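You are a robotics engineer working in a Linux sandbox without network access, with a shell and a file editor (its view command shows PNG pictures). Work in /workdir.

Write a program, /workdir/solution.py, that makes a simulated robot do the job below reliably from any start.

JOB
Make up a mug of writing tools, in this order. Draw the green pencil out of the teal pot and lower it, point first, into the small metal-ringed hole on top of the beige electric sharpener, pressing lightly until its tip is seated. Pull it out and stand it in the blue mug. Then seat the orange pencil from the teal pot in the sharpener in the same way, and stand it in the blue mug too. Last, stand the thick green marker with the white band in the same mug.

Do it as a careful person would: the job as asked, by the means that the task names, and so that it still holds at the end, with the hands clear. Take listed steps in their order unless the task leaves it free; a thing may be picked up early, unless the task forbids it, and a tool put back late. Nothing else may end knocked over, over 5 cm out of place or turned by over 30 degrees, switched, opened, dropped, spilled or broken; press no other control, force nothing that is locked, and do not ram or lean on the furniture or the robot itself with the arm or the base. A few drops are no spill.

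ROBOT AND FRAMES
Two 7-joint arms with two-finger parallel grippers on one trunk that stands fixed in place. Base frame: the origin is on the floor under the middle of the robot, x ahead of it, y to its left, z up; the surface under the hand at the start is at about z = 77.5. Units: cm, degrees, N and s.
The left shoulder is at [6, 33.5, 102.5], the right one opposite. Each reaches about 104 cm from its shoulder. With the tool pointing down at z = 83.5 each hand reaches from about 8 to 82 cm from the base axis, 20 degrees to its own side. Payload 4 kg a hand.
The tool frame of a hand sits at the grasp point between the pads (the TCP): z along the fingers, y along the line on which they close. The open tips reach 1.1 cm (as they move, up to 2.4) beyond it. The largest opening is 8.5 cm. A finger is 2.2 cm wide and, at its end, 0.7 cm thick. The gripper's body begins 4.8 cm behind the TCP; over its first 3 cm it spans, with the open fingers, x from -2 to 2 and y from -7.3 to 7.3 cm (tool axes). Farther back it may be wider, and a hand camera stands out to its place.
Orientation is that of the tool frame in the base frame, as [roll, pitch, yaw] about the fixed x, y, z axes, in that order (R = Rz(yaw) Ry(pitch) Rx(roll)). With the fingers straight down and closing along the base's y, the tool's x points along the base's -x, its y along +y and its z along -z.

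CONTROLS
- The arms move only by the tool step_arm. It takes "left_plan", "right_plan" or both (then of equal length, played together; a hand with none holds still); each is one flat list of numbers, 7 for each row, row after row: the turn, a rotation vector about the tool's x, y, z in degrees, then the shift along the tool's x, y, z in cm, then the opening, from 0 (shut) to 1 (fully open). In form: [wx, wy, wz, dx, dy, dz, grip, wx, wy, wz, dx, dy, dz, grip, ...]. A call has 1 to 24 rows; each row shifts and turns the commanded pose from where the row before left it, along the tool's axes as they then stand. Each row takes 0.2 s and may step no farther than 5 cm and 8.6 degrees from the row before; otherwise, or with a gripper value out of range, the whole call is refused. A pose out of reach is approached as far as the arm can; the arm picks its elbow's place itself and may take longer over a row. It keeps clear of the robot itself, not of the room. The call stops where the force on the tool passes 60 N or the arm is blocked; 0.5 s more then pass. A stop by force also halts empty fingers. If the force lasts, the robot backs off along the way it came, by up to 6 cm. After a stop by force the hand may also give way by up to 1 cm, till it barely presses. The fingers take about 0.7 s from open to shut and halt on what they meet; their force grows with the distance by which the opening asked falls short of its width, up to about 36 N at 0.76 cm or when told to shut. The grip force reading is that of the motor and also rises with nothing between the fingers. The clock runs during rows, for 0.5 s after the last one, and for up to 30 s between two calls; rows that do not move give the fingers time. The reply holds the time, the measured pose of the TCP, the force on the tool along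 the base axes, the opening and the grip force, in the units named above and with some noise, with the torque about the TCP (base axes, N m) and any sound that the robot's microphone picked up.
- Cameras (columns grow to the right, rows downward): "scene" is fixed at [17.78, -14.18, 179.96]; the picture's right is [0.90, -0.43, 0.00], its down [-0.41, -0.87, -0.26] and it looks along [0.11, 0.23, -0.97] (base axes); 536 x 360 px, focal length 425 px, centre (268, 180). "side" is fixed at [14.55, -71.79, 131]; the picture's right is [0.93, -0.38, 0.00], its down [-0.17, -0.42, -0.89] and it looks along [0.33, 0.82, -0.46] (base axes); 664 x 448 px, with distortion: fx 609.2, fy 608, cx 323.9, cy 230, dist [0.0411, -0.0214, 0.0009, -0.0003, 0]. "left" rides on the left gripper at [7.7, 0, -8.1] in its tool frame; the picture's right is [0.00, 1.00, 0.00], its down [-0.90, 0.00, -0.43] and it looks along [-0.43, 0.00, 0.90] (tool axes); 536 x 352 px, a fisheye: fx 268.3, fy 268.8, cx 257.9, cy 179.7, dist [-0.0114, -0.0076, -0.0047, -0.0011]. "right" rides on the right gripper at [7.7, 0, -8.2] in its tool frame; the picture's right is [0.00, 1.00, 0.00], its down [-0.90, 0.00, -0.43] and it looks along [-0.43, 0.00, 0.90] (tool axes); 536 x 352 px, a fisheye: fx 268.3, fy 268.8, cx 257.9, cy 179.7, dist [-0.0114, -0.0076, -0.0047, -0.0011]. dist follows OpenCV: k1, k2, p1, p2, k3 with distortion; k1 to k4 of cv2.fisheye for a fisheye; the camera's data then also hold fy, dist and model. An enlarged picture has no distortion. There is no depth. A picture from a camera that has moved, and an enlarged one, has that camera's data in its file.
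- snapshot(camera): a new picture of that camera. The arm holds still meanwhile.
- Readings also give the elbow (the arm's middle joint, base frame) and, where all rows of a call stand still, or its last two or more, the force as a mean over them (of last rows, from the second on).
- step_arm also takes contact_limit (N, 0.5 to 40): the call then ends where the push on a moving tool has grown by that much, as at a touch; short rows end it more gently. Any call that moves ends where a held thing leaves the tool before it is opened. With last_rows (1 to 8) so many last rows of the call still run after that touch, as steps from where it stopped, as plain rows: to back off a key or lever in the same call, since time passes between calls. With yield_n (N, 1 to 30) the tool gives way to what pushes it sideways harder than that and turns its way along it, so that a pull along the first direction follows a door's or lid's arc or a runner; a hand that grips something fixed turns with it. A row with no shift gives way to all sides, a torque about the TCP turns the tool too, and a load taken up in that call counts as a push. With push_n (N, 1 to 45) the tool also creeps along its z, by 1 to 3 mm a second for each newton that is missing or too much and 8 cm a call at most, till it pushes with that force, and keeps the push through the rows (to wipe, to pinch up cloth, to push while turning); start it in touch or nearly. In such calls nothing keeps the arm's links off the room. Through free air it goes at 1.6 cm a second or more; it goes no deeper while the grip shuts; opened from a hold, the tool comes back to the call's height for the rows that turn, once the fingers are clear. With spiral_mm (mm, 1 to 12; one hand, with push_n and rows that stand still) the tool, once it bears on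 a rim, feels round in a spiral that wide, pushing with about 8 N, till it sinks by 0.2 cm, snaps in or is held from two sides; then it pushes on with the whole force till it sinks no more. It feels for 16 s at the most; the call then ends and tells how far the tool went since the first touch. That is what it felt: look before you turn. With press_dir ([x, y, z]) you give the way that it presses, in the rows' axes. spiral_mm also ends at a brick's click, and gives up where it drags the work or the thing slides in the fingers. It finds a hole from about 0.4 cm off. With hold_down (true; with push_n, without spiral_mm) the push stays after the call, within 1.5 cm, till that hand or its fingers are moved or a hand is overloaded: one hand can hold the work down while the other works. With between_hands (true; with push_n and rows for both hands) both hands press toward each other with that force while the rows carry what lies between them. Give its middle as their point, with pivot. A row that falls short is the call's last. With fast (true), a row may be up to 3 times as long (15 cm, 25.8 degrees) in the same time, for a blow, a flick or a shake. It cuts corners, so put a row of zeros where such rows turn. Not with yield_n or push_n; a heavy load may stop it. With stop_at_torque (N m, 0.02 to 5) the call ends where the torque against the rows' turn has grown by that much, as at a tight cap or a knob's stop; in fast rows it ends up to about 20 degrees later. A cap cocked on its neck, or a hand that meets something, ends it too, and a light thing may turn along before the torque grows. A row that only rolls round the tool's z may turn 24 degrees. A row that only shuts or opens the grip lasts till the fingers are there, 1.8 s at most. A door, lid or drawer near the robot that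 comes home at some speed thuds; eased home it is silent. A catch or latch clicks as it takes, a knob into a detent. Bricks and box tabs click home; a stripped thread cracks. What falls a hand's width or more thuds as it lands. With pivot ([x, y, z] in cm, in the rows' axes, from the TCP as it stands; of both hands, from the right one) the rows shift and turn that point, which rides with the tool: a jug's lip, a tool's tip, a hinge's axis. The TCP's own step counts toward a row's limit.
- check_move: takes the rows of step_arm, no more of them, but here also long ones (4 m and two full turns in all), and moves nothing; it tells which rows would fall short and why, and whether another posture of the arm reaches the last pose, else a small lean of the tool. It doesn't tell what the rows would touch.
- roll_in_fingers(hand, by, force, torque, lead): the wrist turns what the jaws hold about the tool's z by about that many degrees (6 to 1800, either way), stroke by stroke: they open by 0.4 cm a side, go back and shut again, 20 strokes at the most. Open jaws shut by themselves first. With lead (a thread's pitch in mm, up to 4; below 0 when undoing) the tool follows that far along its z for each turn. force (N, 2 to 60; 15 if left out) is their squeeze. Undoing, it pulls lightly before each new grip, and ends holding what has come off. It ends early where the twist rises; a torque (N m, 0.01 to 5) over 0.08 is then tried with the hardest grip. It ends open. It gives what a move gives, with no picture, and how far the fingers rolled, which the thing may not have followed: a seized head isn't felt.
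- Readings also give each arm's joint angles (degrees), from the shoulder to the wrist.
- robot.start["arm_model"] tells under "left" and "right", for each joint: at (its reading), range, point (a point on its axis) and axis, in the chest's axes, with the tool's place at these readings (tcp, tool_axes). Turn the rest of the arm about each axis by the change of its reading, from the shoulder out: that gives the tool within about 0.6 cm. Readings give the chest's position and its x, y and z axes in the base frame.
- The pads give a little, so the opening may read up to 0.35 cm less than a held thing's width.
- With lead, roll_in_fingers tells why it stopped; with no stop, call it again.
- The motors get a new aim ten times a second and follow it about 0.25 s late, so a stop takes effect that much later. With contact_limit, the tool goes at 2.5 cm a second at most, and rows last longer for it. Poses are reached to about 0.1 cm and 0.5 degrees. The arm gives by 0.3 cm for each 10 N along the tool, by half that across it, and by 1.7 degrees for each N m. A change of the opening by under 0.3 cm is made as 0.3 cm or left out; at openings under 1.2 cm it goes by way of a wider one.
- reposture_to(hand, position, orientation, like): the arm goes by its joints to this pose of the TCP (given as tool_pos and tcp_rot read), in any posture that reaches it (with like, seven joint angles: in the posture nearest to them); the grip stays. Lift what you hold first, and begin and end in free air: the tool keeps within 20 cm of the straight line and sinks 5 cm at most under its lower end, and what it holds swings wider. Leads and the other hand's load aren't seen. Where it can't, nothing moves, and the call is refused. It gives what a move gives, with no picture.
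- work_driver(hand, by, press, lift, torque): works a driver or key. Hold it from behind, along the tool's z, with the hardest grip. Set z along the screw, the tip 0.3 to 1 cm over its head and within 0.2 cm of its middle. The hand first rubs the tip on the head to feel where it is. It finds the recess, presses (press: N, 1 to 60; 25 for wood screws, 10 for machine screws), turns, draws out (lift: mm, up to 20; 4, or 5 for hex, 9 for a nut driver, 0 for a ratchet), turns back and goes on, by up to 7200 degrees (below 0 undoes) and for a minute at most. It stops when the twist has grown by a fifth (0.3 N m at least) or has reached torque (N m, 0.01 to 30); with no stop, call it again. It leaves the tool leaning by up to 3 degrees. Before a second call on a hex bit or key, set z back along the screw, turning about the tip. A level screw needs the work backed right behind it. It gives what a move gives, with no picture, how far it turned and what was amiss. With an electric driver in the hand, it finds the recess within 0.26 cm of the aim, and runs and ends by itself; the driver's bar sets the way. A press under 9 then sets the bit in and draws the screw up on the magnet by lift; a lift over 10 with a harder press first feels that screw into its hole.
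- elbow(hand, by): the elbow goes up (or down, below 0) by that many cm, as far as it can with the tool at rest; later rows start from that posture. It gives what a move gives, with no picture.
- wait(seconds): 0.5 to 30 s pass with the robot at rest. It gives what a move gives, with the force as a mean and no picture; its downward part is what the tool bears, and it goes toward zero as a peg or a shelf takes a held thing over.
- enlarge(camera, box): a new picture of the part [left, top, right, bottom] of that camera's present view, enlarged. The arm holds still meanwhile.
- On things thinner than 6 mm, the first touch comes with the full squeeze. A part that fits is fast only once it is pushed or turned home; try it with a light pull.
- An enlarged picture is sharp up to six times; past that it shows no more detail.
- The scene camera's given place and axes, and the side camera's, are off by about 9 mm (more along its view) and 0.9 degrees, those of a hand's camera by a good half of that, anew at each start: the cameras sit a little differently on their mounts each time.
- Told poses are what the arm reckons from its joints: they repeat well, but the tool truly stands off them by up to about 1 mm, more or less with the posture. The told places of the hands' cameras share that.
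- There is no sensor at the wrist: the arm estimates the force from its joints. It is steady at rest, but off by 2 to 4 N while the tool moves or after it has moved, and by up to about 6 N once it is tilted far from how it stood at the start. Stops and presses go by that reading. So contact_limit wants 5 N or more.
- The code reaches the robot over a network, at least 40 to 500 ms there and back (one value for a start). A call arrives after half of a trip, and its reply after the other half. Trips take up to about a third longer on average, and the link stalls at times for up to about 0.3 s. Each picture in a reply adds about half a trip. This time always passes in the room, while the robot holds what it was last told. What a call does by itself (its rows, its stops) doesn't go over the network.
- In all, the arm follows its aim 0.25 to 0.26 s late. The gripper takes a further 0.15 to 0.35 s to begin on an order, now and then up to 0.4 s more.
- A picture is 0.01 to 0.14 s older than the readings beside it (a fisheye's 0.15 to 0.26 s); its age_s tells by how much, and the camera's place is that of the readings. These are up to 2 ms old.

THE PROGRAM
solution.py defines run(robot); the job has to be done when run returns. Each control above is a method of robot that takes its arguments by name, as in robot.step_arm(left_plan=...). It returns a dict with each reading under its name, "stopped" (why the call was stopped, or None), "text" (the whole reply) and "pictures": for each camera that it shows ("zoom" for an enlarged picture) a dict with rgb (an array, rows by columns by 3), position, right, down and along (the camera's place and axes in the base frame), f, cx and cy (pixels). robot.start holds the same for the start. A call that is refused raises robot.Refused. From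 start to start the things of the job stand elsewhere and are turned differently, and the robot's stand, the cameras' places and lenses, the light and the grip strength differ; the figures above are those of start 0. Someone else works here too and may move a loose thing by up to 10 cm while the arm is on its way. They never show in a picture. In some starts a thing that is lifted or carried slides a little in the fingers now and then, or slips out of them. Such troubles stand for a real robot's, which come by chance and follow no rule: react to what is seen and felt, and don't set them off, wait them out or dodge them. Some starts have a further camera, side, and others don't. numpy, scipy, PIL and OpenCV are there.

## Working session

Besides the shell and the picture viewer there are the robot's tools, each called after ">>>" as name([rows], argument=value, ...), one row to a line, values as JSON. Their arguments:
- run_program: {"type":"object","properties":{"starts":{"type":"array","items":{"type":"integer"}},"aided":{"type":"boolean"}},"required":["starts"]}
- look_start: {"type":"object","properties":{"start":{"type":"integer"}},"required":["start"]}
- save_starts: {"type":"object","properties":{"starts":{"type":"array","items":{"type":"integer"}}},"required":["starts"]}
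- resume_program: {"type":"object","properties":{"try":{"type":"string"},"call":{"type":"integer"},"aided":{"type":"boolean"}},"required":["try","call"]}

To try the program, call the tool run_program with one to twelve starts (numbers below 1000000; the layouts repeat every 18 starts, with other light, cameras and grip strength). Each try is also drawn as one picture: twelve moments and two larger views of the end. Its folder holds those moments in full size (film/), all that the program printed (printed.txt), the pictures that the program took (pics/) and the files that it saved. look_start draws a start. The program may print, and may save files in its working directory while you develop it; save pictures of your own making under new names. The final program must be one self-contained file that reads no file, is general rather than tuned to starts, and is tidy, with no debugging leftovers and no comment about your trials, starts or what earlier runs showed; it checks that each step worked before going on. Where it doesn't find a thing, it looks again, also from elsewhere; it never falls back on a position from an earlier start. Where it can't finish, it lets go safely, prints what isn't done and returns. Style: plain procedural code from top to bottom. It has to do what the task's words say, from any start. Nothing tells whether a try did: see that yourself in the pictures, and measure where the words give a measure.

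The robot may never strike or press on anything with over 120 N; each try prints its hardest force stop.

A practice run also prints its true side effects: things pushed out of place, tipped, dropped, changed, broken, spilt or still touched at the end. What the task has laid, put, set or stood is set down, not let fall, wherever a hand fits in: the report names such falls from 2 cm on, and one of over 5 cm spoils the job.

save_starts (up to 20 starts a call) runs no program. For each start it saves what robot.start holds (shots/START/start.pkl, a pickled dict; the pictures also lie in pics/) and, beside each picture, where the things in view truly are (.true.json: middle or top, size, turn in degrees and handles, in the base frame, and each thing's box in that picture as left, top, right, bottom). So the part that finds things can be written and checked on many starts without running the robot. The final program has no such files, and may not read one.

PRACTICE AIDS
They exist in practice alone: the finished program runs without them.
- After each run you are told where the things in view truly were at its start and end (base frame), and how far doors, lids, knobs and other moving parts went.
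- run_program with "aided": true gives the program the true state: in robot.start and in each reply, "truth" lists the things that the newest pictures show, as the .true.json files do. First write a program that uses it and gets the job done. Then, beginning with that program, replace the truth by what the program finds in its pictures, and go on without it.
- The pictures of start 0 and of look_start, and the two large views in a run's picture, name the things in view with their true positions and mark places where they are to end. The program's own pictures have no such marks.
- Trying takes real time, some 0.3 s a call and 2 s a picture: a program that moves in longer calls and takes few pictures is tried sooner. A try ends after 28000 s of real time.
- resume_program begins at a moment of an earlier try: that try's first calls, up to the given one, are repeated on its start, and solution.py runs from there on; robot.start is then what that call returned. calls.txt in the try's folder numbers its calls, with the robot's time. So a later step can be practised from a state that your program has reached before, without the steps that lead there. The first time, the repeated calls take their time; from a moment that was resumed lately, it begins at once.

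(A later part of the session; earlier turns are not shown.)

>>> run_program(starts=[8101,8202,8303,8404,8505,8606,8707,8808,8909,9010,9111,9212])

```text
start 8101: the program ran to its end; ended at 529 s after 306 calls; force stops 0; side effects: none; picture: runs/021_start8101/film.png
truly, at the start (base frame, cm): pencil middle [38.7, -7.0, 86.7], turned -36.0 degrees; pencil sharpener hole top [70.0, -3.0, 82.5], turned -90.0 degrees; mug blue top [23.6, 12.3, 78.2], turned 75.0 degrees; pencil middle [38.7, -3.0, 86.7], turned 36.0 degrees; marker middle [34.0, -15.5, 78.2], turned 180.0 degrees; seal embosser lever middle [69.1, 12.0, 83.8], turned to -0.0 degrees (shut 0.0, open 11.0); store receipt middle [50.5, 20.5, 77.5], turned -88.0 degrees; index card middle [50.5, 6.5, 77.5], turned -90.0 degrees; hole punch lever middle [68.4, 27.0, 83.3], turned to -0.0 degrees (shut 0.0, open 11.0); pencil middle [35.0, -8.2, 86.7], turned -108.0 degrees; pencil middle [35.0, -1.8, 86.7], turned 108.0 degrees; pencil middle [32.6, -5.0, 86.7], turned 180.0 degrees; seal embosser middle [68.3, 12.0, 82.5], turned -90.0 degrees; expense card middle [50.5, 35.0, 77.5], turned -93.0 degrees; hole punch middle [68.3, 27.0, 81.2], turned -90.0 degrees; pencil sharpener middle [70.0, -3.0, 82.5], turned -90.0 degrees
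truly, at the end (base frame, cm): pencil middle [20.4, 12.5, 86.9], turned 81.0 degrees; pencil sharpener hole top [70.0, -3.0, 82.5], turned -90.0 degrees; mug blue top [23.6, 12.3, 78.2], turned 75.0 degrees; pencil middle [22.4, 9.4, 86.9], turned 32.0 degrees; marker middle [25.5, 13.6, 84.7], turned 124.0 degrees; pencil middle [46.8, -43.0, 77.8], turned 2.0 degrees; pencil middle [50.2, -43.0, 77.8], turned 178.0 degrees; pen middle [53.2, -43.0, 77.9], turned 0.0 degrees; parcel middle [32.0, -58.0, 81.0], turned -95.0 degrees; out tray middle [34.0, 74.0, 79.0], turned 0.0 degrees; thick envelope middle [53.0, 69.0, 77.8], turned -94.0 degrees; adding machine zero key middle [63.4, -40.5, 80.2], slid to -0.0 (shut 0.0, open 0.3); adding machine clear key middle [63.4, -37.4, 80.2], slid to -0.0 (shut 0.0, open 0.3); adding machine three key middle [66.4, -43.6, 80.9], slid to -0.0 (shut 0.0, open 0.3); adding machine total key middle [66.4, -46.7, 80.9], slid to -0.0 (shut 0.0, open 0.3); adding machine two key middle [66.4, -40.5, 80.9], slid to -0.0 (shut 0.0, open 0.3)
truly, parts that move: seal embosser lever turns from 0 (shut) to 11 (open) degrees: -0 at the start, -0 to -0 on the way, -0 at the end; hole punch lever turns from 0 (shut) to 11 (open) degrees: -0 at the start, -0 to -0 on the way, -0 at the end; adding machine clear key slides from 0 (shut) to 3 (open) mm: -0 at the start, -0 to -0 on the way, -0 at the end; adding machine four key slides from 0 (shut) to 3 (open) mm: -0 at the start, -0 to -0 on the way, -0 at the end; adding machine one key slides from 0 (shut) to 3 (open) mm: -0 at the start, -0 to -0 on the way, -0 at the end; adding machine seven key slides from 0 (shut) to 3 (open) mm: -0 at the start, -0 to -0 on the way, -0 at the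 end; adding machine zero key slides from 0 (shut) to 3 (open) mm: -0 at the start, -0 to -0 on the way, -0 at the end; adding machine three key slides from 0 (shut) to 3 (open) mm: -0 at the start, -0 to -0 on the way, -0 at the end
Both pencils were seated in the sharpener, and all three things stand in the mug.

start 8202: the program ran to its end; ended at 403 s after 320 calls; force stops 0; side effects: none; picture: runs/021_start8202/film.png
truly, at the start (base frame, cm): pencil middle [38.7, -7.0, 86.7], turned -36.0 degrees; pencil sharpener hole top [70.0, -3.0, 82.5], turned -90.0 degrees; mug blue top [26.2, 23.0, 78.2], turned -99.0 degrees; pencil middle [38.7, -3.0, 86.7], turned 36.0 degrees; marker middle [34.0, -15.5, 78.2], turned 180.0 degrees; pencil middle [35.0, -8.2, 86.7], turned -108.0 degrees; pencil middle [32.6, -5.0, 86.7], turned 180.0 degrees; pencil middle [35.0, -1.8, 86.7], turned 108.0 degrees; teal pencil pot middle [36.0, -5.0, 82.5], turned 180.0 degrees; time card middle [50.5, -22.5, 77.5], turned -87.0 degrees; store receipt middle [50.5, 20.5, 77.5], turned -88.0 degrees; index card middle [50.5, 6.5, 77.5], turned -90.0 degrees; gift certificate middle [50.5, -8.0, 77.5], turned -92.0 degrees; mug middle [25.9, 21.2, 82.2], turned -99.0 degrees; seal embosser lever middle [69.1, 12.0, 83.8], turned to -0.0 degrees (shut 0.0, open 11.0); hole punch lever middle [68.3, 27.0, 83.3], turned to -0.0 degrees (shut 0.0, open 11.0)
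truly, at the end (base frame, cm): pencil middle [23.0, 23.0, 86.8], turned 80.0 degrees; pencil sharpener hole top [70.0, -3.0, 82.5], turned -90.0 degrees; mug blue top [26.2, 23.0, 78.2], turned -99.0 degrees; pencil middle [25.4, 20.0, 86.9], turned 45.0 degrees; marker middle [28.2, 24.0, 84.7], turned 106.0 degrees; pencil middle [46.8, -43.0, 77.8], turned 2.0 degrees; pencil middle [50.2, -43.0, 77.8], turned 178.0 degrees; pen middle [53.2, -43.0, 77.9], turned 0.0 degrees; parcel middle [32.0, -58.0, 81.0], turned -95.0 degrees; out tray middle [34.0, 74.0, 79.0], turned 0.0 degrees; thick envelope middle [53.0, 69.0, 77.8], turned -94.0 degrees; adding machine zero key middle [63.4, -40.4, 80.2], slid to -0.0 (shut 0.0, open 0.3); adding machine clear key middle [63.4, -37.3, 80.2], slid to -0.0 (shut 0.0, open 0.3); adding machine three key middle [66.4, -43.6, 80.9], slid to -0.0 (shut 0.0, open 0.3); adding machine total key middle [66.4, -46.7, 80.9], slid to -0.0 (shut 0.0, open 0.3); adding machine two key middle [66.4, -40.5, 80.9], slid to -0.0 (shut 0.0, open 0.3)
truly, parts that move: seal embosser lever turns from 0 (shut) to 11 (open) degrees: -0 at the start, -0 to -0 on the way, -0 at the end; hole punch lever turns from 0 (shut) to 11 (open) degrees: -0 at the start, -0 to -0 on the way, -0 at the end; adding machine clear key slides from 0 (shut) to 3 (open) mm: -0 at the start, -0 to -0 on the way, -0 at the end; adding machine four key slides from 0 (shut) to 3 (open) mm: -0 at the start, -0 to -0 on the way, -0 at the end; adding machine one key slides from 0 (shut) to 3 (open) mm: -0 at the start, -0 to -0 on the way, -0 at the end; adding machine seven key slides from 0 (shut) to 3 (open) mm: -0 at the start, -0 to -0 on the way, -0 at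 the end; adding machine zero key slides from 0 (shut) to 3 (open) mm: -0 at the start, -0 to -0 on the way, -0 at the end; adding machine three key slides from 0 (shut) to 3 (open) mm: -0 at the start, -0 to -0 on the way, -0 at the end
Both pencils were seated in the sharpener, and all three things stand in the mug.

start 8303: the program ran to its end; ended at 418 s after 307 calls; force stops 0; side effects: none; picture: runs/021_start8303/film.png
truly, at the start (base frame, cm): pencil middle [38.7, -2.0, 86.7], turned -36.0 degrees; pencil sharpener hole top [70.0, 2.0, 82.5], turned -90.0 degrees; mug blue top [30.6, 11.7, 78.2], turned 78.0 degrees; pencil middle [38.7, 2.0, 86.7], turned 36.0 degrees; marker middle [34.0, -10.5, 78.2], turned 180.0 degrees; pencil middle [35.0, 3.2, 86.7], turned 108.0 degrees; pencil middle [35.0, -3.2, 86.7], turned -108.0 degrees; pencil middle [32.6, 0.0, 86.7], turned 180.0 degrees; mug middle [31.0, 13.4, 82.2], turned 78.0 degrees; teal pencil pot middle [36.0, 0.0, 82.5], turned 180.0 degrees; index card middle [50.5, 11.5, 77.5], turned -90.0 degrees; time card middle [50.5, -17.5, 77.5], turned -87.0 degrees; store receipt middle [50.5, 25.5, 77.5], turned -88.0 degrees; gift certificate middle [50.5, -3.0, 77.5], turned -92.0 degrees; seal embosser lever middle [69.1, 17.0, 83.8], turned to -0.0 degrees (shut 0.0, open 11.0); hole punch lever middle [68.4, 32.0, 83.3], turned to -0.0 degrees (shut 0.0, open 11.0)
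truly, at the end (base frame, cm): pencil middle [28.1, 9.9, 86.9], turned 95.0 degrees; pencil sharpener hole top [70.0, 2.0, 82.5], turned -90.0 degrees; mug blue top [30.6, 11.7, 78.2], turned 78.0 degrees; pencil middle [29.5, 14.6, 86.9], turned 86.0 degrees; marker middle [32.9, 11.3, 84.7], turned 140.0 degrees; parcel middle [32.0, -53.0, 81.0], turned -95.0 degrees; pencil middle [46.8, -38.0, 77.8], turned 2.0 degrees; pencil middle [50.2, -38.0, 77.8], turned 178.0 degrees; pen middle [53.2, -38.0, 77.9], turned 0.0 degrees; thick envelope middle [53.0, 74.0, 77.8], turned -94.0 degrees; out tray middle [34.0, 79.0, 79.0], turned 0.0 degrees; adding machine total key middle [66.4, -41.7, 80.9], slid to -0.0 (shut 0.0, open 0.3); fuel receipt middle [51.0, 54.0, 77.5], turned -86.0 degrees; adding machine zero key middle [63.4, -35.5, 80.2], slid to -0.0 (shut 0.0, open 0.3); adding machine three key middle [66.4, -38.6, 80.9], slid to -0.0 (shut 0.0, open 0.3); adding machine two key middle [66.4, -35.5, 80.9], slid to -0.0 (shut 0.0, open 0.3)
truly, parts that move: seal embosser lever turns from 0 (shut) to 11 (open) degrees: -0 at the start, -0 to -0 on the way, -0 at the end; hole punch lever turns from 0 (shut) to 11 (open) degrees: -0 at the start, -0 to -0 on the way, -0 at the end; adding machine clear key slides from 0 (shut) to 3 (open) mm: -0 at the start, -0 to -0 on the way, -0 at the end; adding machine one key slides from 0 (shut) to 3 (open) mm: -0 at the start, -0 to -0 on the way, -0 at the end; adding machine zero key slides from 0 (shut) to 3 (open) mm: -0 at the start, -0 to -0 on the way, -0 at the end; adding machine four key slides from 0 (shut) to 3 (open) mm: -0 at the start, -0 to -0 on the way, -0 at the end; adding machine seven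 key slides from 0 (shut) to 3 (open) mm: -0 at the start, -0 to -0 on the way, -0 at the end; adding machine five key slides from 0 (shut) to 3 (open) mm: -0 at the start, -0 to -0 on the way, -0 at the end
Both pencils were seated in the sharpener, and all three things stand in the mug.

start 8404: the program ran to its end; ended at 540 s after 354 calls; force stops 0; side effects: none; picture: runs/021_start8404/film.png
truly, at the start (base frame, cm): pencil middle [38.7, -12.0, 86.7], turned -36.0 degrees; mug blue top [27.4, 27.6, 78.2], turned 161.0 degrees; pencil middle [38.7, -8.0, 86.7], turned 36.0 degrees; marker middle [34.0, -20.5, 78.2], turned 180.0 degrees; pencil middle [34.9, -13.2, 86.7], turned -108.0 degrees; time card middle [50.5, -27.5, 77.5], turned -87.0 degrees; pencil middle [32.6, -10.0, 86.7], turned 180.0 degrees; pencil middle [35.0, -6.8, 86.7], turned 108.0 degrees; pencil middle [46.8, -48.0, 77.8], turned 2.0 degrees; teal pencil pot middle [36.0, -10.0, 82.5], turned 180.0 degrees; pencil middle [50.2, -48.0, 77.8], turned 178.0 degrees; adding machine clear key middle [63.4, -42.4, 80.2], slid to -0.0 (shut 0.0, open 0.3); pen middle [53.2, -48.0, 77.9], turned 0.0 degrees; gift certificate middle [50.5, -13.0, 77.5], turned -92.0 degrees; adding machine zero key middle [63.4, -45.5, 80.2], slid to -0.0 (shut 0.0, open 0.3); store receipt middle [50.5, 15.5, 77.5], turned -88.0 degrees
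truly, at the end (base frame, cm): pencil middle [24.3, 27.7, 86.9], turned 68.0 degrees; mug blue top [27.4, 27.6, 78.2], turned 161.0 degrees; pencil middle [26.8, 24.5, 86.9], turned 71.0 degrees; marker middle [29.3, 28.9, 84.7], turned 130.0 degrees; pencil middle [46.8, -48.0, 77.8], turned 2.0 degrees; pencil middle [50.2, -48.0, 77.8], turned 178.0 degrees; out tray middle [34.0, 69.0, 79.0], turned 0.0 degrees; pen middle [53.2, -48.0, 77.9], turned 0.0 degrees; thick envelope middle [53.0, 64.0, 77.8], turned -94.0 degrees; adding machine zero key middle [63.4, -45.5, 80.2], slid to -0.0 (shut 0.0, open 0.3); adding machine clear key middle [63.4, -42.4, 80.2], slid to -0.0 (shut 0.0, open 0.3); adding machine two key middle [66.4, -45.5, 80.9], slid to -0.0 (shut 0.0, open 0.3); adding machine one key middle [66.4, -42.4, 80.9], slid to -0.0 (shut 0.0, open 0.3); adding machine three key middle [66.4, -48.6, 80.9], slid to -0.0 (shut 0.0, open 0.3); parcel middle [32.0, -63.0, 81.0], turned -95.0 degrees; adding machine total key middle [66.4, -51.7, 80.9], slid to -0.0 (shut 0.0, open 0.3)
truly, parts that move: adding machine clear key slides from 0 (shut) to 3 (open) mm: -0 at the start, -0 to -0 on the way, -0 at the end; adding machine zero key slides from 0 (shut) to 3 (open) mm: -0 at the start, -0 to -0 on the way, -0 at the end; adding machine one key slides from 0 (shut) to 3 (open) mm: -0 at the start, -0 to -0 on the way, -0 at the end; seal embosser lever turns from 0 (shut) to 11 (open) degrees: -0 at the start, -0 to -0 on the way, -0 at the end; adding machine seven key slides from 0 (shut) to 3 (open) mm: -0 at the start, -0 to -0 on the way, -0 at the end; adding machine four key slides from 0 (shut) to 3 (open) mm: -0 at the start, -0 to -0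 on the way, -0 at the end; hole punch lever turns from 0 (shut) to 11 (open) degrees: -0 at the start, -0 to -0 on the way, -0 at the end; stapler lever turns from 0 (shut) to 11 (open) degrees: -0 at the start, -0 to -0 on the way, -0 at the end
Both pencils were seated in the sharpener, and all three things stand in the mug.

start 8505: the program ran to its end; ended at 444 s after 314 calls; force stops 0; side effects: none; picture: runs/021_start8505/film.png
truly, at the start (base frame, cm): pencil middle [38.7, -7.0, 86.7], turned -36.0 degrees; pencil sharpener hole top [70.0, -3.0, 82.5], turned -90.0 degrees; mug blue top [23.9, 6.0, 78.2], turned -13.0 degrees; pencil middle [38.7, -3.0, 86.7], turned 36.0 degrees; marker middle [34.0, -15.5, 78.2], turned 180.0 degrees; pencil middle [35.0, -8.2, 86.7], turned -108.0 degrees; pencil middle [32.6, -5.0, 86.7], turned 180.0 degrees; pencil middle [35.0, -1.8, 86.7], turned 108.0 degrees; teal pencil pot middle [36.0, -5.0, 82.5], turned 180.0 degrees; time card middle [50.5, -22.5, 77.5], turned -87.0 degrees; index card middle [50.5, 6.5, 77.5], turned -90.0 degrees; gift certificate middle [50.5, -8.0, 77.5], turned -92.0 degrees; store receipt middle [50.5, 20.5, 77.5], turned -88.0 degrees; mug middle [25.6, 5.6, 82.2], turned -13.0 degrees; seal embosser lever middle [69.1, 12.0, 83.8], turned to -0.0 degrees (shut 0.0, open 11.0); pencil middle [46.8, -43.0, 77.8], turned 2.0 degrees
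truly, at the end (base frame, cm): pencil middle [22.3, 3.3, 86.9], turned 32.0 degrees; pencil sharpener hole top [70.0, -3.0, 82.5], turned -90.0 degrees; mug blue top [23.9, 6.0, 78.2], turned -13.0 degrees; pencil middle [21.2, 7.6, 86.9], turned 30.0 degrees; marker middle [25.4, 7.7, 84.7], turned 139.0 degrees; pencil middle [46.8, -43.0, 77.8], turned 2.0 degrees; pencil middle [50.2, -43.0, 77.8], turned 178.0 degrees; pen middle [53.2, -43.0, 77.9], turned 0.0 degrees; out tray middle [34.0, 74.0, 79.0], turned 0.0 degrees; parcel middle [32.0, -58.0, 81.0], turned -95.0 degrees; thick envelope middle [53.0, 69.0, 77.8], turned -94.0 degrees; adding machine zero key middle [63.4, -40.5, 80.2], slid to -0.0 (shut 0.0, open 0.3); adding machine clear key middle [63.4, -37.4, 80.2], slid to -0.0 (shut 0.0, open 0.3); adding machine three key middle [66.4, -43.6, 80.9], slid to -0.0 (shut 0.0, open 0.3); adding machine total key middle [66.4, -46.7, 80.9], slid to -0.0 (shut 0.0, open 0.3); adding machine two key middle [66.4, -40.5, 80.9], slid to -0.0 (shut 0.0, open 0.3)
truly, parts that move: seal embosser lever turns from 0 (shut) to 11 (open) degrees: -0 at the start, -0 to -0 on the way, -0 at the end; adding machine clear key slides from 0 (shut) to 3 (open) mm: -0 at the start, -0 to -0 on the way, -0 at the end; adding machine four key slides from 0 (shut) to 3 (open) mm: -0 at the start, -0 to -0 on the way, -0 at the end; adding machine one key slides from 0 (shut) to 3 (open) mm: -0 at the start, -0 to -0 on the way, -0 at the end; adding machine seven key slides from 0 (shut) to 3 (open) mm: -0 at the start, -0 to -0 on the way, -0 at the end; hole punch lever turns from 0 (shut) to 11 (open) degrees: -0 at the start, -0 to -0 on the way, -0 at the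 end; adding machine zero key slides from 0 (shut) to 3 (open) mm: -0 at the start, -0 to -0 on the way, -0 at the end; adding machine three key slides from 0 (shut) to 3 (open) mm: -0 at the start, -0 to -0 on the way, -0 at the end
Both pencils were seated in the sharpener, and all three things stand in the mug.

start 8606: the program ran to its end; ended at 395 s after 316 calls; force stops 0; side effects: none; picture: runs/021_start8606/film.png
truly, at the start (base frame, cm): pencil middle [38.7, -12.0, 86.7], turned -36.0 degrees; pencil sharpener hole top [70.0, -8.0, 82.5], turned -90.0 degrees; mug blue top [28.2, 15.2, 78.2], turned 36.0 degrees; pencil middle [38.7, -8.0, 86.7], turned 36.0 degrees; marker middle [34.0, -20.5, 78.2], turned 180.0 degrees; pencil middle [34.9, -13.2, 86.7], turned -108.0 degrees; time card middle [50.5, -27.5, 77.5], turned -87.0 degrees; pencil middle [32.6, -10.0, 86.7], turned 180.0 degrees; pencil middle [35.0, -6.8, 86.7], turned 108.0 degrees; mug middle [29.7, 16.2, 82.2], turned 36.0 degrees; store receipt middle [50.5, 15.5, 77.5], turned -88.0 degrees; teal pencil pot middle [36.0, -10.0, 82.5], turned 180.0 degrees; gift certificate middle [50.5, -13.0, 77.5], turned -92.0 degrees; index card middle [50.5, 1.5, 77.5], turned -90.0 degrees; adding machine clear key middle [63.4, -42.4, 80.2], slid to -0.0 (shut 0.0, open 0.3); pencil middle [46.8, -48.0, 77.8], turned 2.0 degrees
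truly, at the end (base frame, cm): pencil middle [25.1, 15.4, 86.9], turned 64.0 degrees; pencil sharpener hole top [70.0, -8.0, 82.5], turned -90.0 degrees; mug blue top [28.2, 15.2, 78.2], turned 36.0 degrees; pencil middle [27.1, 12.3, 86.9], turned 42.0 degrees; marker middle [30.4, 16.0, 84.7], turned 111.0 degrees; pencil middle [46.8, -48.0, 77.8], turned 2.0 degrees; pencil middle [50.2, -48.0, 77.8], turned 178.0 degrees; pen middle [53.2, -48.0, 77.9], turned 0.0 degrees; out tray middle [34.0, 69.0, 79.0], turned 0.0 degrees; adding machine zero key middle [63.4, -45.5, 80.2], slid to -0.0 (shut 0.0, open 0.3); adding machine clear key middle [63.4, -42.4, 80.2], slid to -0.0 (shut 0.0, open 0.3); thick envelope middle [53.0, 64.0, 77.8], turned -94.0 degrees; adding machine two key middle [66.4, -45.5, 80.9], slid to -0.0 (shut 0.0, open 0.3); adding machine one key middle [66.4, -42.4, 80.9], slid to -0.0 (shut 0.0, open 0.3); adding machine three key middle [66.4, -48.6, 80.9], slid to -0.0 (shut 0.0, open 0.3); parcel middle [32.0, -63.0, 81.0], turned -95.0 degrees
truly, parts that move: adding machine clear key slides from 0 (shut) to 3 (open) mm: -0 at the start, -0 to -0 on the way, -0 at the end; adding machine one key slides from 0 (shut) to 3 (open) mm: -0 at the start, -0 to -0 on the way, -0 at the end; adding machine zero key slides from 0 (shut) to 3 (open) mm: -0 at the start, -0 to -0 on the way, -0 at the end; seal embosser lever turns from 0 (shut) to 11 (open) degrees: -0 at the start, -0 to -0 on the way, -0 at the end; adding machine seven key slides from 0 (shut) to 3 (open) mm: -0 at the start, -0 to -0 on the way, -0 at the end; adding machine four key slides from 0 (shut) to 3 (open) mm: -0 at the start, -0 to -0 on the way, -0 at the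 end; hole punch lever turns from 0 (shut) to 11 (open) degrees: -0 at the start, -0 to -0 on the way, -0 at the end; adding machine two key slides from 0 (shut) to 3 (open) mm: -0 at the start, -0 to -0 on the way, -0 at the end
Both pencils were seated in the sharpener, and all three things stand in the mug.

start 8707: the program ran to its end; ended at 426 s after 342 calls; force stops 0; side effects: none; picture: runs/021_start8707/film.png
truly, at the start (base frame, cm): pencil middle [38.7, -2.0, 86.7], turned -36.0 degrees; mug blue top [33.3, 42.7, 78.2], turned -93.0 degrees; pencil middle [38.7, 2.0, 86.7], turned 36.0 degrees; marker middle [34.0, -10.5, 78.2], turned 180.0 degrees; pencil middle [35.0, -3.2, 86.7], turned -108.0 degrees; store receipt middle [50.5, 25.5, 77.5], turned -88.0 degrees; pencil middle [32.6, 0.0, 86.7], turned 180.0 degrees; pencil middle [35.0, 3.2, 86.7], turned 108.0 degrees; expense card middle [50.5, 40.0, 77.5], turned -93.0 degrees; mug middle [33.2, 40.9, 82.2], turned -93.0 degrees; hole punch lever middle [68.4, 32.0, 83.3], turned to -0.0 degrees (shut 0.0, open 11.0); teal pencil pot middle [36.0, 0.0, 82.5], turned 180.0 degrees; index card middle [50.5, 11.5, 77.5], turned -90.0 degrees; time card middle [50.5, -17.5, 77.5], turned -87.0 degrees; seal embosser lever middle [69.1, 17.0, 83.8], turned to -0.0 degrees (shut 0.0, open 11.0); gift certificate middle [50.5, -3.0, 77.5], turned -92.0 degrees
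truly, at the end (base frame, cm): pencil middle [30.3, 43.5, 86.9], turned -71.0 degrees; mug blue top [33.3, 42.7, 78.2], turned -93.0 degrees; pencil middle [31.4, 40.2, 86.9], turned 20.0 degrees; marker middle [35.4, 41.8, 84.7], turned 90.0 degrees; parcel middle [32.0, -53.0, 81.0], turned -95.0 degrees; pencil middle [46.8, -38.0, 77.8], turned 2.0 degrees; pencil middle [50.2, -38.0, 77.8], turned 178.0 degrees; pen middle [53.2, -38.0, 77.9], turned 0.0 degrees; thick envelope middle [53.0, 74.0, 77.8], turned -94.0 degrees; out tray middle [34.0, 79.0, 79.0], turned 0.0 degrees; adding machine total key middle [66.4, -41.7, 80.9], slid to -0.0 (shut 0.0, open 0.3); fuel receipt middle [51.0, 54.0, 77.5], turned -86.0 degrees; adding machine zero key middle [63.4, -35.5, 80.2], slid to -0.0 (shut 0.0, open 0.3); adding machine three key middle [66.4, -38.6, 80.9], slid to -0.0 (shut 0.0, open 0.3); adding machine two key middle [66.4, -35.5, 80.9], slid to -0.0 (shut 0.0, open 0.3); adding machine clear key middle [63.4, -32.4, 80.2], slid to -0.0 (shut 0.0, open 0.3)
truly, parts that move: hole punch lever turns from 0 (shut) to 11 (open) degrees: -0 at the start, -0 to -0 on the way, -0 at the end; seal embosser lever turns from 0 (shut) to 11 (open) degrees: -0 at the start, -0 to -0 on the way, -0 at the end; adding machine clear key slides from 0 (shut) to 3 (open) mm: -0 at the start, -0 to -0 on the way, -0 at the end; adding machine one key slides from 0 (shut) to 3 (open) mm: -0 at the start, -0 to -0 on the way, -0 at the end; adding machine zero key slides from 0 (shut) to 3 (open) mm: -0 at the start, -0 to -0 on the way, -0 at the end; adding machine four key slides from 0 (shut) to 3 (open) mm: -0 at the start, -0 to -0 on the way, -0 at the end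; adding machine seven key slides from 0 (shut) to 3 (open) mm: -0 at the start, -0 to -0 on the way, -0 at the end; adding machine five key slides from 0 (shut) to 3 (open) mm: -0 at the start, -0 to -0 on the way, -0 at the end
Both pencils were seated in the sharpener, and all three things stand in the mug.

start 8808: the program ran to its end; ended at 534 s after 369 calls; force stops 0; side effects: none; picture: runs/021_start8808/film.png
truly, at the start (base frame, cm): pencil middle [38.7, -7.0, 86.7], turned -36.0 degrees; mug blue top [37.2, 38.5, 78.2], turned -37.0 degrees; pencil middle [38.7, -3.0, 86.7], turned 36.0 degrees; marker middle [34.0, -15.5, 78.2], turned 180.0 degrees; pencil middle [35.0, -8.2, 86.7], turned -108.0 degrees; pencil middle [32.6, -5.0, 86.7], turned 180.0 degrees; pencil middle [35.0, -1.8, 86.7], turned 108.0 degrees; store receipt middle [50.5, 20.5, 77.5], turned -88.0 degrees; teal pencil pot middle [36.0, -5.0, 82.5], turned 180.0 degrees; mug middle [38.6, 37.4, 82.2], turned -37.0 degrees; index card middle [50.5, 6.5, 77.5], turned -90.0 degrees; gift certificate middle [50.5, -8.0, 77.5], turned -92.0 degrees; time card middle [50.5, -22.5, 77.5], turned -87.0 degrees; expense card middle [50.5, 35.0, 77.5], turned -93.0 degrees; hole punch lever middle [68.4, 27.0, 83.3], turned to -0.0 degrees (shut 0.0, open 11.0); seal embosser lever middle [69.1, 12.0, 83.8], turned to -0.0 degrees (shut 0.0, open 11.0)
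truly, at the end (base frame, cm): pencil middle [34.2, 39.3, 86.9], turned -2.0 degrees; mug blue top [37.2, 38.5, 78.2], turned -37.0 degrees; pencil middle [35.6, 35.8, 86.9], turned 29.0 degrees; marker middle [39.5, 38.4, 84.7], turned 86.0 degrees; pencil middle [46.8, -43.0, 77.8], turned 2.0 degrees; pencil middle [50.2, -43.0, 77.8], turned 178.0 degrees; pen middle [53.2, -43.0, 77.9], turned 0.0 degrees; parcel middle [32.0, -58.0, 81.0], turned -95.0 degrees; out tray middle [34.0, 74.0, 79.0], turned 0.0 degrees; thick envelope middle [53.0, 69.0, 77.8], turned -94.0 degrees; adding machine zero key middle [63.4, -40.5, 80.2], slid to -0.0 (shut 0.0, open 0.3); adding machine clear key middle [63.4, -37.4, 80.2], slid to -0.0 (shut 0.0, open 0.3); adding machine three key middle [66.4, -43.6, 80.9], slid to -0.0 (shut 0.0, open 0.3); adding machine total key middle [66.4, -46.7, 80.9], slid to -0.0 (shut 0.0, open 0.3); adding machine two key middle [66.4, -40.5, 80.9], slid to -0.0 (shut 0.0, open 0.3); adding machine one key middle [66.4, -37.4, 80.9], slid to -0.0 (shut 0.0, open 0.3)
truly, parts that move: hole punch lever turns from 0 (shut) to 11 (open) degrees: -0 at the start, -0 to -0 on the way, -0 at the end; seal embosser lever turns from 0 (shut) to 11 (open) degrees: -0 at the start, -0 to -0 on the way, -0 at the end; adding machine clear key slides from 0 (shut) to 3 (open) mm: -0 at the start, -0 to -0 on the way, -0 at the end; adding machine four key slides from 0 (shut) to 3 (open) mm: -0 at the start, -0 to -0 on the way, -0 at the end; adding machine one key slides from 0 (shut) to 3 (open) mm: -0 at the start, -0 to -0 on the way, -0 at the end; adding machine seven key slides from 0 (shut) to 3 (open) mm: -0 at the start, -0 to -0 on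 the way, -0 at the end; stapler lever turns from 0 (shut) to 11 (open) degrees: -0 at the start, -0 to -0 on the way, -0 at the end; adding machine zero key slides from 0 (shut) to 3 (open) mm: -0 at the start, -0 to -0 on the way, -0 at the end
marker: the marker seemed to have slid and was measured again
marker: the marker seemed to have slid and was measured again
marker: the marker seemed to have slid and was measured again
Both pencils were seated in the sharpener, and all three things stand in the mug.

start 8909: the program ran to its end; ended at 457 s after 321 calls; force stops 0; side effects: none; picture: runs/021_start8909/film.png
truly, at the start (base frame, cm): pencil middle [38.7, -7.0, 86.7], turned -36.0 degrees; pencil sharpener hole top [70.0, -3.0, 82.5], turned -90.0 degrees; mug blue top [30.2, 21.6, 78.2], turned 119.0 degrees; pencil middle [38.7, -3.0, 86.7], turned 36.0 degrees; marker middle [34.0, -15.5, 78.2], turned 180.0 degrees; time card middle [50.5, -22.5, 77.5], turned -87.0 degrees; pencil middle [35.0, -8.2, 86.7], turned -108.0 degrees; pencil middle [35.0, -1.8, 86.7], turned 108.0 degrees; pencil middle [32.6, -5.0, 86.7], turned 180.0 degrees; adding machine clear key middle [63.4, -37.4, 80.2], slid to -0.0 (shut 0.0, open 0.3); pencil middle [46.8, -43.0, 77.8], turned 2.0 degrees; pencil middle [50.2, -43.0, 77.8], turned 178.0 degrees; adding machine one key middle [66.4, -37.4, 80.9], slid to -0.0 (shut 0.0, open 0.3); gift certificate middle [50.5, -8.0, 77.5], turned -92.0 degrees; pen middle [53.2, -43.0, 77.9], turned 0.0 degrees; adding machine zero key middle [63.4, -40.5, 80.2], slid to -0.0 (shut 0.0, open 0.3)
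truly, at the end (base frame, cm): pencil middle [27.1, 21.8, 86.9], turned 60.0 degrees; pencil sharpener hole top [70.0, -3.0, 82.5], turned -90.0 degrees; mug blue top [30.2, 21.6, 78.2], turned 119.0 degrees; pencil middle [29.2, 18.6, 86.9], turned 43.0 degrees; marker middle [32.4, 22.4, 84.7], turned 112.0 degrees; pencil middle [46.8, -43.0, 77.8], turned 2.0 degrees; pencil middle [50.2, -43.0, 77.8], turned 178.0 degrees; pen middle [53.2, -43.0, 77.9], turned 0.0 degrees; parcel middle [32.0, -58.0, 81.0], turned -95.0 degrees; out tray middle [34.0, 74.0, 79.0], turned 0.0 degrees; thick envelope middle [53.0, 69.0, 77.8], turned -94.0 degrees; adding machine zero key middle [63.4, -40.5, 80.2], slid to -0.0 (shut 0.0, open 0.3); adding machine clear key middle [63.4, -37.4, 80.2], slid to -0.0 (shut 0.0, open 0.3); adding machine three key middle [66.4, -43.6, 80.9], slid to -0.0 (shut 0.0, open 0.3); adding machine total key middle [66.4, -46.7, 80.9], slid to -0.0 (shut 0.0, open 0.3); adding machine two key middle [66.4, -40.5, 80.9], slid to -0.0 (shut 0.0, open 0.3)
truly, parts that move: adding machine clear key slides from 0 (shut) to 3 (open) mm: -0 at the start, -0 to -0 on the way, -0 at the end; adding machine one key slides from 0 (shut) to 3 (open) mm: -0 at the start, -0 to -0 on the way, -0 at the end; adding machine zero key slides from 0 (shut) to 3 (open) mm: -0 at the start, -0 to -0 on the way, -0 at the end; adding machine two key slides from 0 (shut) to 3 (open) mm: -0 at the start, -0 to -0 on the way, -0 at the end; seal embosser lever turns from 0 (shut) to 11 (open) degrees: -0 at the start, -0 to -0 on the way, -0 at the end; adding machine four key slides from 0 (shut) to 3 (open) mm: -0 at the start, -0 to -0 on the way, -0 at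 the end; adding machine seven key slides from 0 (shut) to 3 (open) mm: -0 at the start, -0 to -0 on the way, -0 at the end; hole punch lever turns from 0 (shut) to 11 (open) degrees: -0 at the start, -0 to -0 on the way, -0 at the end
Both pencils were seated in the sharpener, and all three things stand in the mug.

start 9010: the program ran to its end; ended at 495 s after 335 calls; force stops 0; side effects: none; picture: runs/021_start9010/film.png
truly, at the start (base frame, cm): pencil middle [38.7, -7.0, 86.7], turned -36.0 degrees; pencil sharpener hole top [70.0, -3.0, 82.5], turned -90.0 degrees; mug blue top [31.8, 38.8, 78.2], turned 54.0 degrees; pencil middle [38.7, -3.0, 86.7], turned 36.0 degrees; marker middle [34.0, -15.5, 78.2], turned 180.0 degrees; pencil middle [35.0, -8.2, 86.7], turned -108.0 degrees; pencil middle [32.6, -5.0, 86.7], turned 180.0 degrees; pencil middle [35.0, -1.8, 86.7], turned 108.0 degrees; teal pencil pot middle [36.0, -5.0, 82.5], turned 180.0 degrees; time card middle [50.5, -22.5, 77.5], turned -87.0 degrees; store receipt middle [50.5, 20.5, 77.5], turned -88.0 degrees; gift certificate middle [50.5, -8.0, 77.5], turned -92.0 degrees; mug middle [32.9, 40.2, 82.2], turned 54.0 degrees; index card middle [50.5, 6.5, 77.5], turned -90.0 degrees; expense card middle [50.5, 35.0, 77.5], turned -93.0 degrees; seal embosser lever middle [69.1, 12.0, 83.8], turned to -0.0 degrees (shut 0.0, open 11.0)
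truly, at the end (base frame, cm): pencil middle [28.7, 38.7, 86.9], turned 46.0 degrees; pencil sharpener hole top [70.0, -3.0, 82.5], turned -90.0 degrees; mug blue top [31.8, 38.8, 78.2], turned 54.0 degrees; pencil middle [31.6, 35.6, 86.9], turned 61.0 degrees; marker middle [34.1, 39.0, 84.7], turned 90.0 degrees; pencil middle [46.8, -43.0, 77.8], turned 2.0 degrees; pencil middle [50.2, -43.0, 77.8], turned 178.0 degrees; pen middle [53.2, -43.0, 77.9], turned 0.0 degrees; parcel middle [32.0, -58.0, 81.0], turned -95.0 degrees; out tray middle [34.0, 74.0, 79.0], turned 0.0 degrees; thick envelope middle [53.0, 69.0, 77.8], turned -94.0 degrees; adding machine zero key middle [63.4, -40.5, 80.2], slid to -0.0 (shut 0.0, open 0.3); adding machine clear key middle [63.4, -37.4, 80.2], slid to -0.0 (shut 0.0, open 0.3); adding machine three key middle [66.4, -43.6, 80.9], slid to -0.0 (shut 0.0, open 0.3); adding machine total key middle [66.4, -46.7, 80.9], slid to -0.0 (shut 0.0, open 0.3); adding machine two key middle [66.4, -40.5, 80.9], slid to -0.0 (shut 0.0, open 0.3)
truly, parts that move: seal embosser lever turns from 0 (shut) to 11 (open) degrees: -0 at the start, -0 to -0 on the way, -0 at the end; adding machine clear key slides from 0 (shut) to 3 (open) mm: -0 at the start, -0 to -0 on the way, -0 at the end; adding machine four key slides from 0 (shut) to 3 (open) mm: -0 at the start, -0 to -0 on the way, -0 at the end; adding machine one key slides from 0 (shut) to 3 (open) mm: -0 at the start, -0 to -0 on the way, -0 at the end; adding machine seven key slides from 0 (shut) to 3 (open) mm: -0 at the start, -0 to -0 on the way, -0 at the end; hole punch lever turns from 0 (shut) to 11 (open) degrees: -0 at the start, -0 to -0 on the way, -0 at the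 end; stapler lever turns from 0 (shut) to 11 (open) degrees: -0 at the start, -0 to -0 on the way, -0 at the end; adding machine zero key slides from 0 (shut) to 3 (open) mm: -0 at the start, -0 to -0 on the way, -0 at the end
Both pencils were seated in the sharpener, and all three things stand in the mug.

start 9111: the program ran to its end; ended at 408 s after 330 calls; force stops 0; side effects: none; picture: runs/021_start9111/film.png
truly, at the start (base frame, cm): pencil middle [38.7, -7.0, 86.7], turned -36.0 degrees; pencil sharpener hole top [70.0, -3.0, 82.5], turned -90.0 degrees; mug blue top [33.1, 29.9, 78.2], turned -102.0 degrees; pencil middle [38.7, -3.0, 86.7], turned 36.0 degrees; marker middle [34.0, -15.5, 78.2], turned 180.0 degrees; time card middle [50.5, -22.5, 77.5], turned -87.0 degrees; pencil middle [35.0, -8.2, 86.7], turned -108.0 degrees; store receipt middle [50.5, 20.5, 77.5], turned -88.0 degrees; mug middle [32.7, 28.1, 82.2], turned -102.0 degrees; adding machine clear key middle [63.4, -37.4, 80.2], slid to -0.0 (shut 0.0, open 0.3); pencil middle [32.6, -5.0, 86.7], turned 180.0 degrees; hole punch lever middle [68.4, 27.0, 83.3], turned to -0.0 degrees (shut 0.0, open 11.0); pencil middle [46.8, -43.0, 77.8], turned 2.0 degrees; pencil middle [50.2, -43.0, 77.8], turned 178.0 degrees; expense card middle [50.5, 35.0, 77.5], turned -93.0 degrees; gift certificate middle [50.5, -8.0, 77.5], turned -92.0 degrees
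truly, at the end (base frame, cm): pencil middle [35.0, 32.4, 86.9], turned 9.0 degrees; pencil sharpener hole top [70.0, -3.0, 82.5], turned -90.0 degrees; mug blue top [33.1, 29.9, 78.2], turned -102.0 degrees; pencil middle [36.1, 28.7, 86.9], turned 19.0 degrees; marker middle [31.4, 28.3, 84.7], turned 73.0 degrees; pencil middle [46.8, -43.0, 77.8], turned 2.0 degrees; pencil middle [50.2, -43.0, 77.8], turned 178.0 degrees; pen middle [53.2, -43.0, 77.9], turned 0.0 degrees; out tray middle [34.0, 74.0, 79.0], turned 0.0 degrees; parcel middle [32.0, -58.0, 81.0], turned -95.0 degrees; thick envelope middle [53.0, 69.0, 77.8], turned -94.0 degrees; adding machine zero key middle [63.4, -40.5, 80.2], slid to -0.0 (shut 0.0, open 0.3); adding machine clear key middle [63.4, -37.4, 80.2], slid to -0.0 (shut 0.0, open 0.3); adding machine three key middle [66.4, -43.6, 80.9], slid to -0.0 (shut 0.0, open 0.3); adding machine total key middle [66.4, -46.7, 80.9], slid to -0.0 (shut 0.0, open 0.3); adding machine two key middle [66.4, -40.5, 80.9], slid to -0.0 (shut 0.0, open 0.3)
truly, parts that move: adding machine clear key slides from 0 (shut) to 3 (open) mm: -0 at the start, -0 to -0 on the way, -0 at the end; hole punch lever turns from 0 (shut) to 11 (open) degrees: -0 at the start, -0 to -0 on the way, -0 at the end; adding machine one key slides from 0 (shut) to 3 (open) mm: -0 at the start, -0 to -0 on the way, -0 at the end; adding machine zero key slides from 0 (shut) to 3 (open) mm: -0 at the start, -0 to -0 on the way, -0 at the end; adding machine two key slides from 0 (shut) to 3 (open) mm: -0 at the start, -0 to -0 on the way, -0 at the end; seal embosser lever turns from 0 (shut) to 11 (open) degrees: -0 at the start, -0 to -0 on the way, -0 at the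 end; adding machine four key slides from 0 (shut) to 3 (open) mm: -0 at the start, -0 to -0 on the way, -0 at the end; adding machine seven key slides from 0 (shut) to 3 (open) mm: -0 at the start, -0 to -0 on the way, -0 at the end
Both pencils were seated in the sharpener, and all three things stand in the mug.

start 9212: the program ran to its end; ended at 395 s after 327 calls; force stops 0; side effects: none; picture: runs/021_start9212/film.png
truly, at the start (base frame, cm): pencil middle [38.7, -2.0, 86.7], turned -36.0 degrees; pencil sharpener hole top [70.0, 2.0, 82.5], turned -90.0 degrees; mug blue top [28.2, 14.7, 78.2], turned 140.0 degrees; pencil middle [38.7, 2.0, 86.7], turned 36.0 degrees; marker middle [34.0, -10.5, 78.2], turned 180.0 degrees; pencil middle [35.0, 3.2, 86.7], turned 108.0 degrees; pencil middle [32.6, 0.0, 86.7], turned 180.0 degrees; pencil middle [35.0, -3.2, 86.7], turned -108.0 degrees; mug middle [26.8, 15.8, 82.2], turned 140.0 degrees; index card middle [50.5, 11.5, 77.5], turned -90.0 degrees; teal pencil pot middle [36.0, 0.0, 82.5], turned 180.0 degrees; store receipt middle [50.5, 25.5, 77.5], turned -88.0 degrees; time card middle [50.5, -17.5, 77.5], turned -87.0 degrees; seal embosser lever middle [69.1, 17.0, 83.8], turned to -0.0 degrees (shut 0.0, open 11.0); gift certificate middle [50.5, -3.0, 77.5], turned -92.0 degrees; pencil sharpener middle [70.0, 2.0, 82.5], turned -90.0 degrees
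truly, at the end (base frame, cm): pencil middle [28.2, 17.9, 86.9], turned -35.0 degrees; pencil sharpener hole top [70.0, 2.0, 82.5], turned -90.0 degrees; mug blue top [28.2, 14.7, 78.2], turned 140.0 degrees; pencil middle [25.1, 15.3, 86.9], turned 29.0 degrees; marker middle [30.4, 14.3, 84.7], turned 137.0 degrees; parcel middle [32.0, -53.0, 81.0], turned -95.0 degrees; pencil middle [46.8, -38.0, 77.8], turned 2.0 degrees; pencil middle [50.2, -38.0, 77.8], turned 178.0 degrees; pen middle [53.2, -38.0, 77.9], turned 0.0 degrees; thick envelope middle [53.0, 74.0, 77.8], turned -94.0 degrees; out tray middle [34.0, 79.0, 79.0], turned 0.0 degrees; adding machine total key middle [66.4, -41.7, 80.9], slid to -0.0 (shut 0.0, open 0.3); adding machine zero key middle [63.4, -35.5, 80.2], slid to -0.0 (shut 0.0, open 0.3); fuel receipt middle [51.0, 54.0, 77.5], turned -86.0 degrees; adding machine three key middle [66.4, -38.6, 80.9], slid to -0.0 (shut 0.0, open 0.3); adding machine two key middle [66.4, -35.5, 80.9], slid to -0.0 (shut 0.0, open 0.3)
truly, parts that move: seal embosser lever turns from 0 (shut) to 11 (open) degrees: -0 at the start, -0 to -0 on the way, -0 at the end; adding machine clear key slides from 0 (shut) to 3 (open) mm: -0 at the start, -0 to -0 on the way, -0 at the end; adding machine one key slides from 0 (shut) to 3 (open) mm: -0 at the start, -0 to -0 on the way, -0 at the end; adding machine four key slides from 0 (shut) to 3 (open) mm: -0 at the start, -0 to -0 on the way, -0 at the end; adding machine seven key slides from 0 (shut) to 3 (open) mm: -0 at the start, -0 to -0 on the way, -0 at the end; adding machine eight key slides from 0 (shut) to 3 (open) mm: -0 at the start, -0 to -0 on the way, -0 at the end; adding machine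 five key slides from 0 (shut) to 3 (open) mm: -0 at the start, -0 to -0 on the way, -0 at the end; hole punch lever turns from 0 (shut) to 11 (open) degrees: -0 at the start, -0 to -0 on the way, -0 at the end
Both pencils were seated in the sharpener, and all three things stand in the mug.
```

```bash
cd /workdir/runs/021_start8808 && ls pics | grep png | tail -26 | tr '\n' ' '; echo; grep -n "enlarge" calls.txt | tail -24 | cut -c1-140
```

```text
283_zoom.png 287_zoom.png 291_zoom.png 295_zoom.png 301_zoom.png 305_zoom.png 310_zoom.png 319_zoom.png 324_zoom.png 331_zoom.png 338_zoom.png 340_zoom.png 346_zoom.png 353_zoom.png 355_zoom.png 361_zoom.png 368_zoom.png 370_zoom.png 377_zoom.png 383_zoom.png 390_zoom.png 394_zoom.png 398_zoom.png 402_zoom.png 407_zoom.png 411_zoom.png 
253:253 346.3 s enlarge
257:257 350.0 s enlarge
262:262 354.8 s enlarge
266:266 359.5 s enlarge
271:271 364.4 s enlarge
279:279 382.1 s enlarge
284:284 391.5 s enlarge
290:290 403.7 s enlarge
296:296 416.7 s enlarge
298:298 418.3 s enlarge
304:304 430.9 s enlarge
310:310 443.2 s enlarge
312:312 444.7 s enlarge
318:318 457.6 s enlarge
324:324 469.9 s enlarge
326:326 471.6 s enlarge
333:333 489.8 s enlarge
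338:338 499.4 s enlarge
345:345 509.9 s enlarge
349:349 513.3 s enlarge
353:353 516.3 s enlarge
357:357 519.5 s enlarge
361:361 522.9 s enlarge
365:365 525.6 s enlarge
```

View /workdir/runs/021_start8808/film.png

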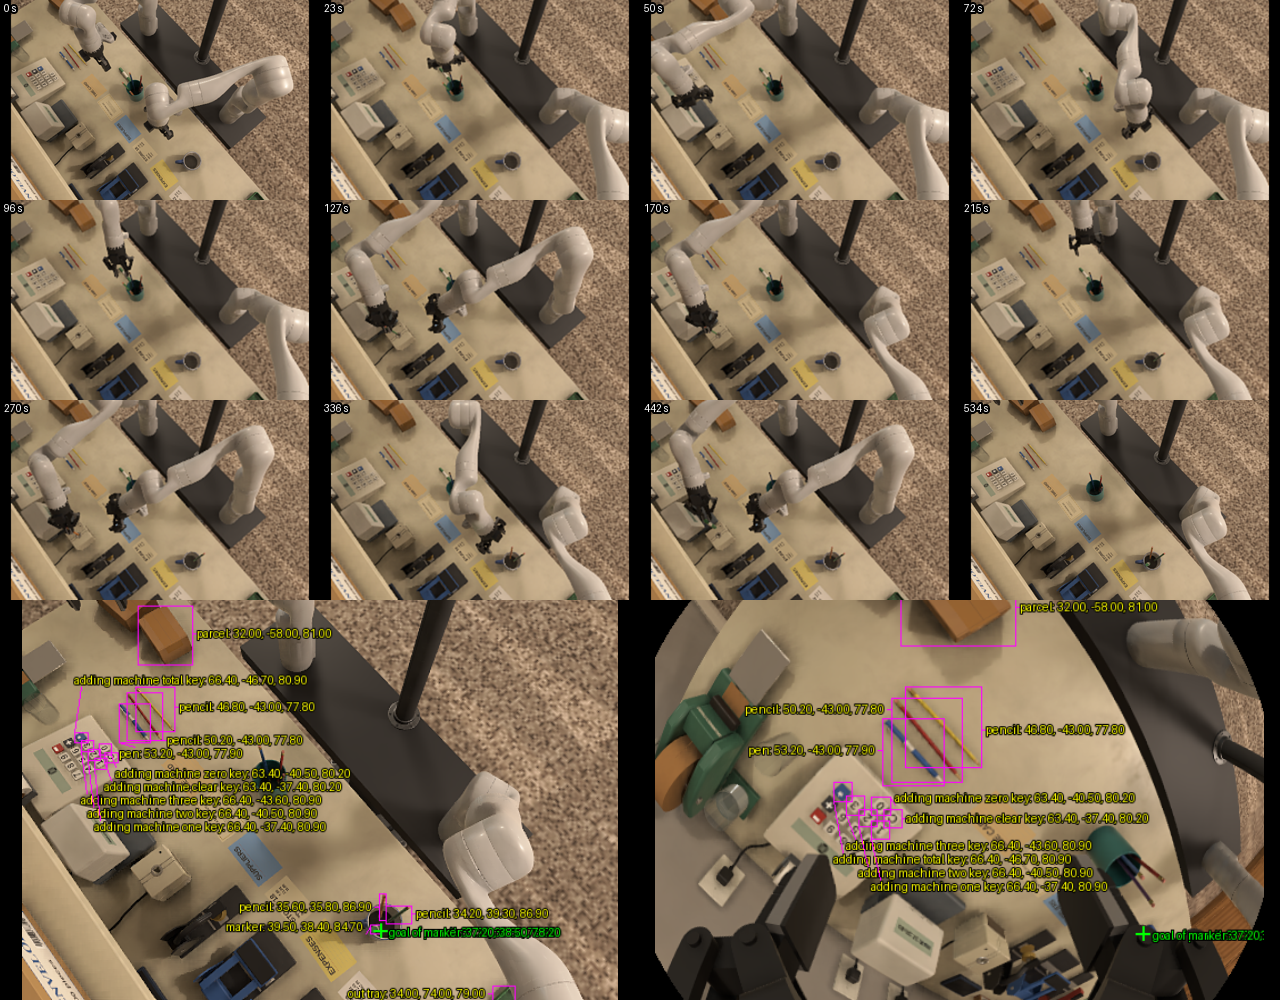

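```bash
cd /workdir && python3 -c "
from PIL import Image
d='runs/021_start8808/pics/'
ims=[Image.open(d+f'{n}_zoom.png') for n in (324,331,338,340,346,361)]
print([i.size for i in ims])
H=420
ims=[i.resize((int(i.width*H/i.height),H)) for i in ims]
W=sum(i.width for i in ims)
o=Image.new('RGB',(W,H));x=0
for i in ims:o.paste(i,(x,0));x+=i.width
o.save('v/a.png')
"; cat runs/021_start8808/pics/331_zoom.json | head -40
```

```text
[(536, 536), (536, 536), (536, 536), (536, 536), (536, 536), (536, 536)]
{"position": [49.11, 18.95, 109.77], "right": [-0.8917, -0.4342, 0.1278], "down": [0.0065, 0.2702, 0.9628], "along": [-0.4526, 0.8594, -0.2381], "f": 628.9, "cx": 270.3, "cy": 466.2, "age_s": 0.206}
```

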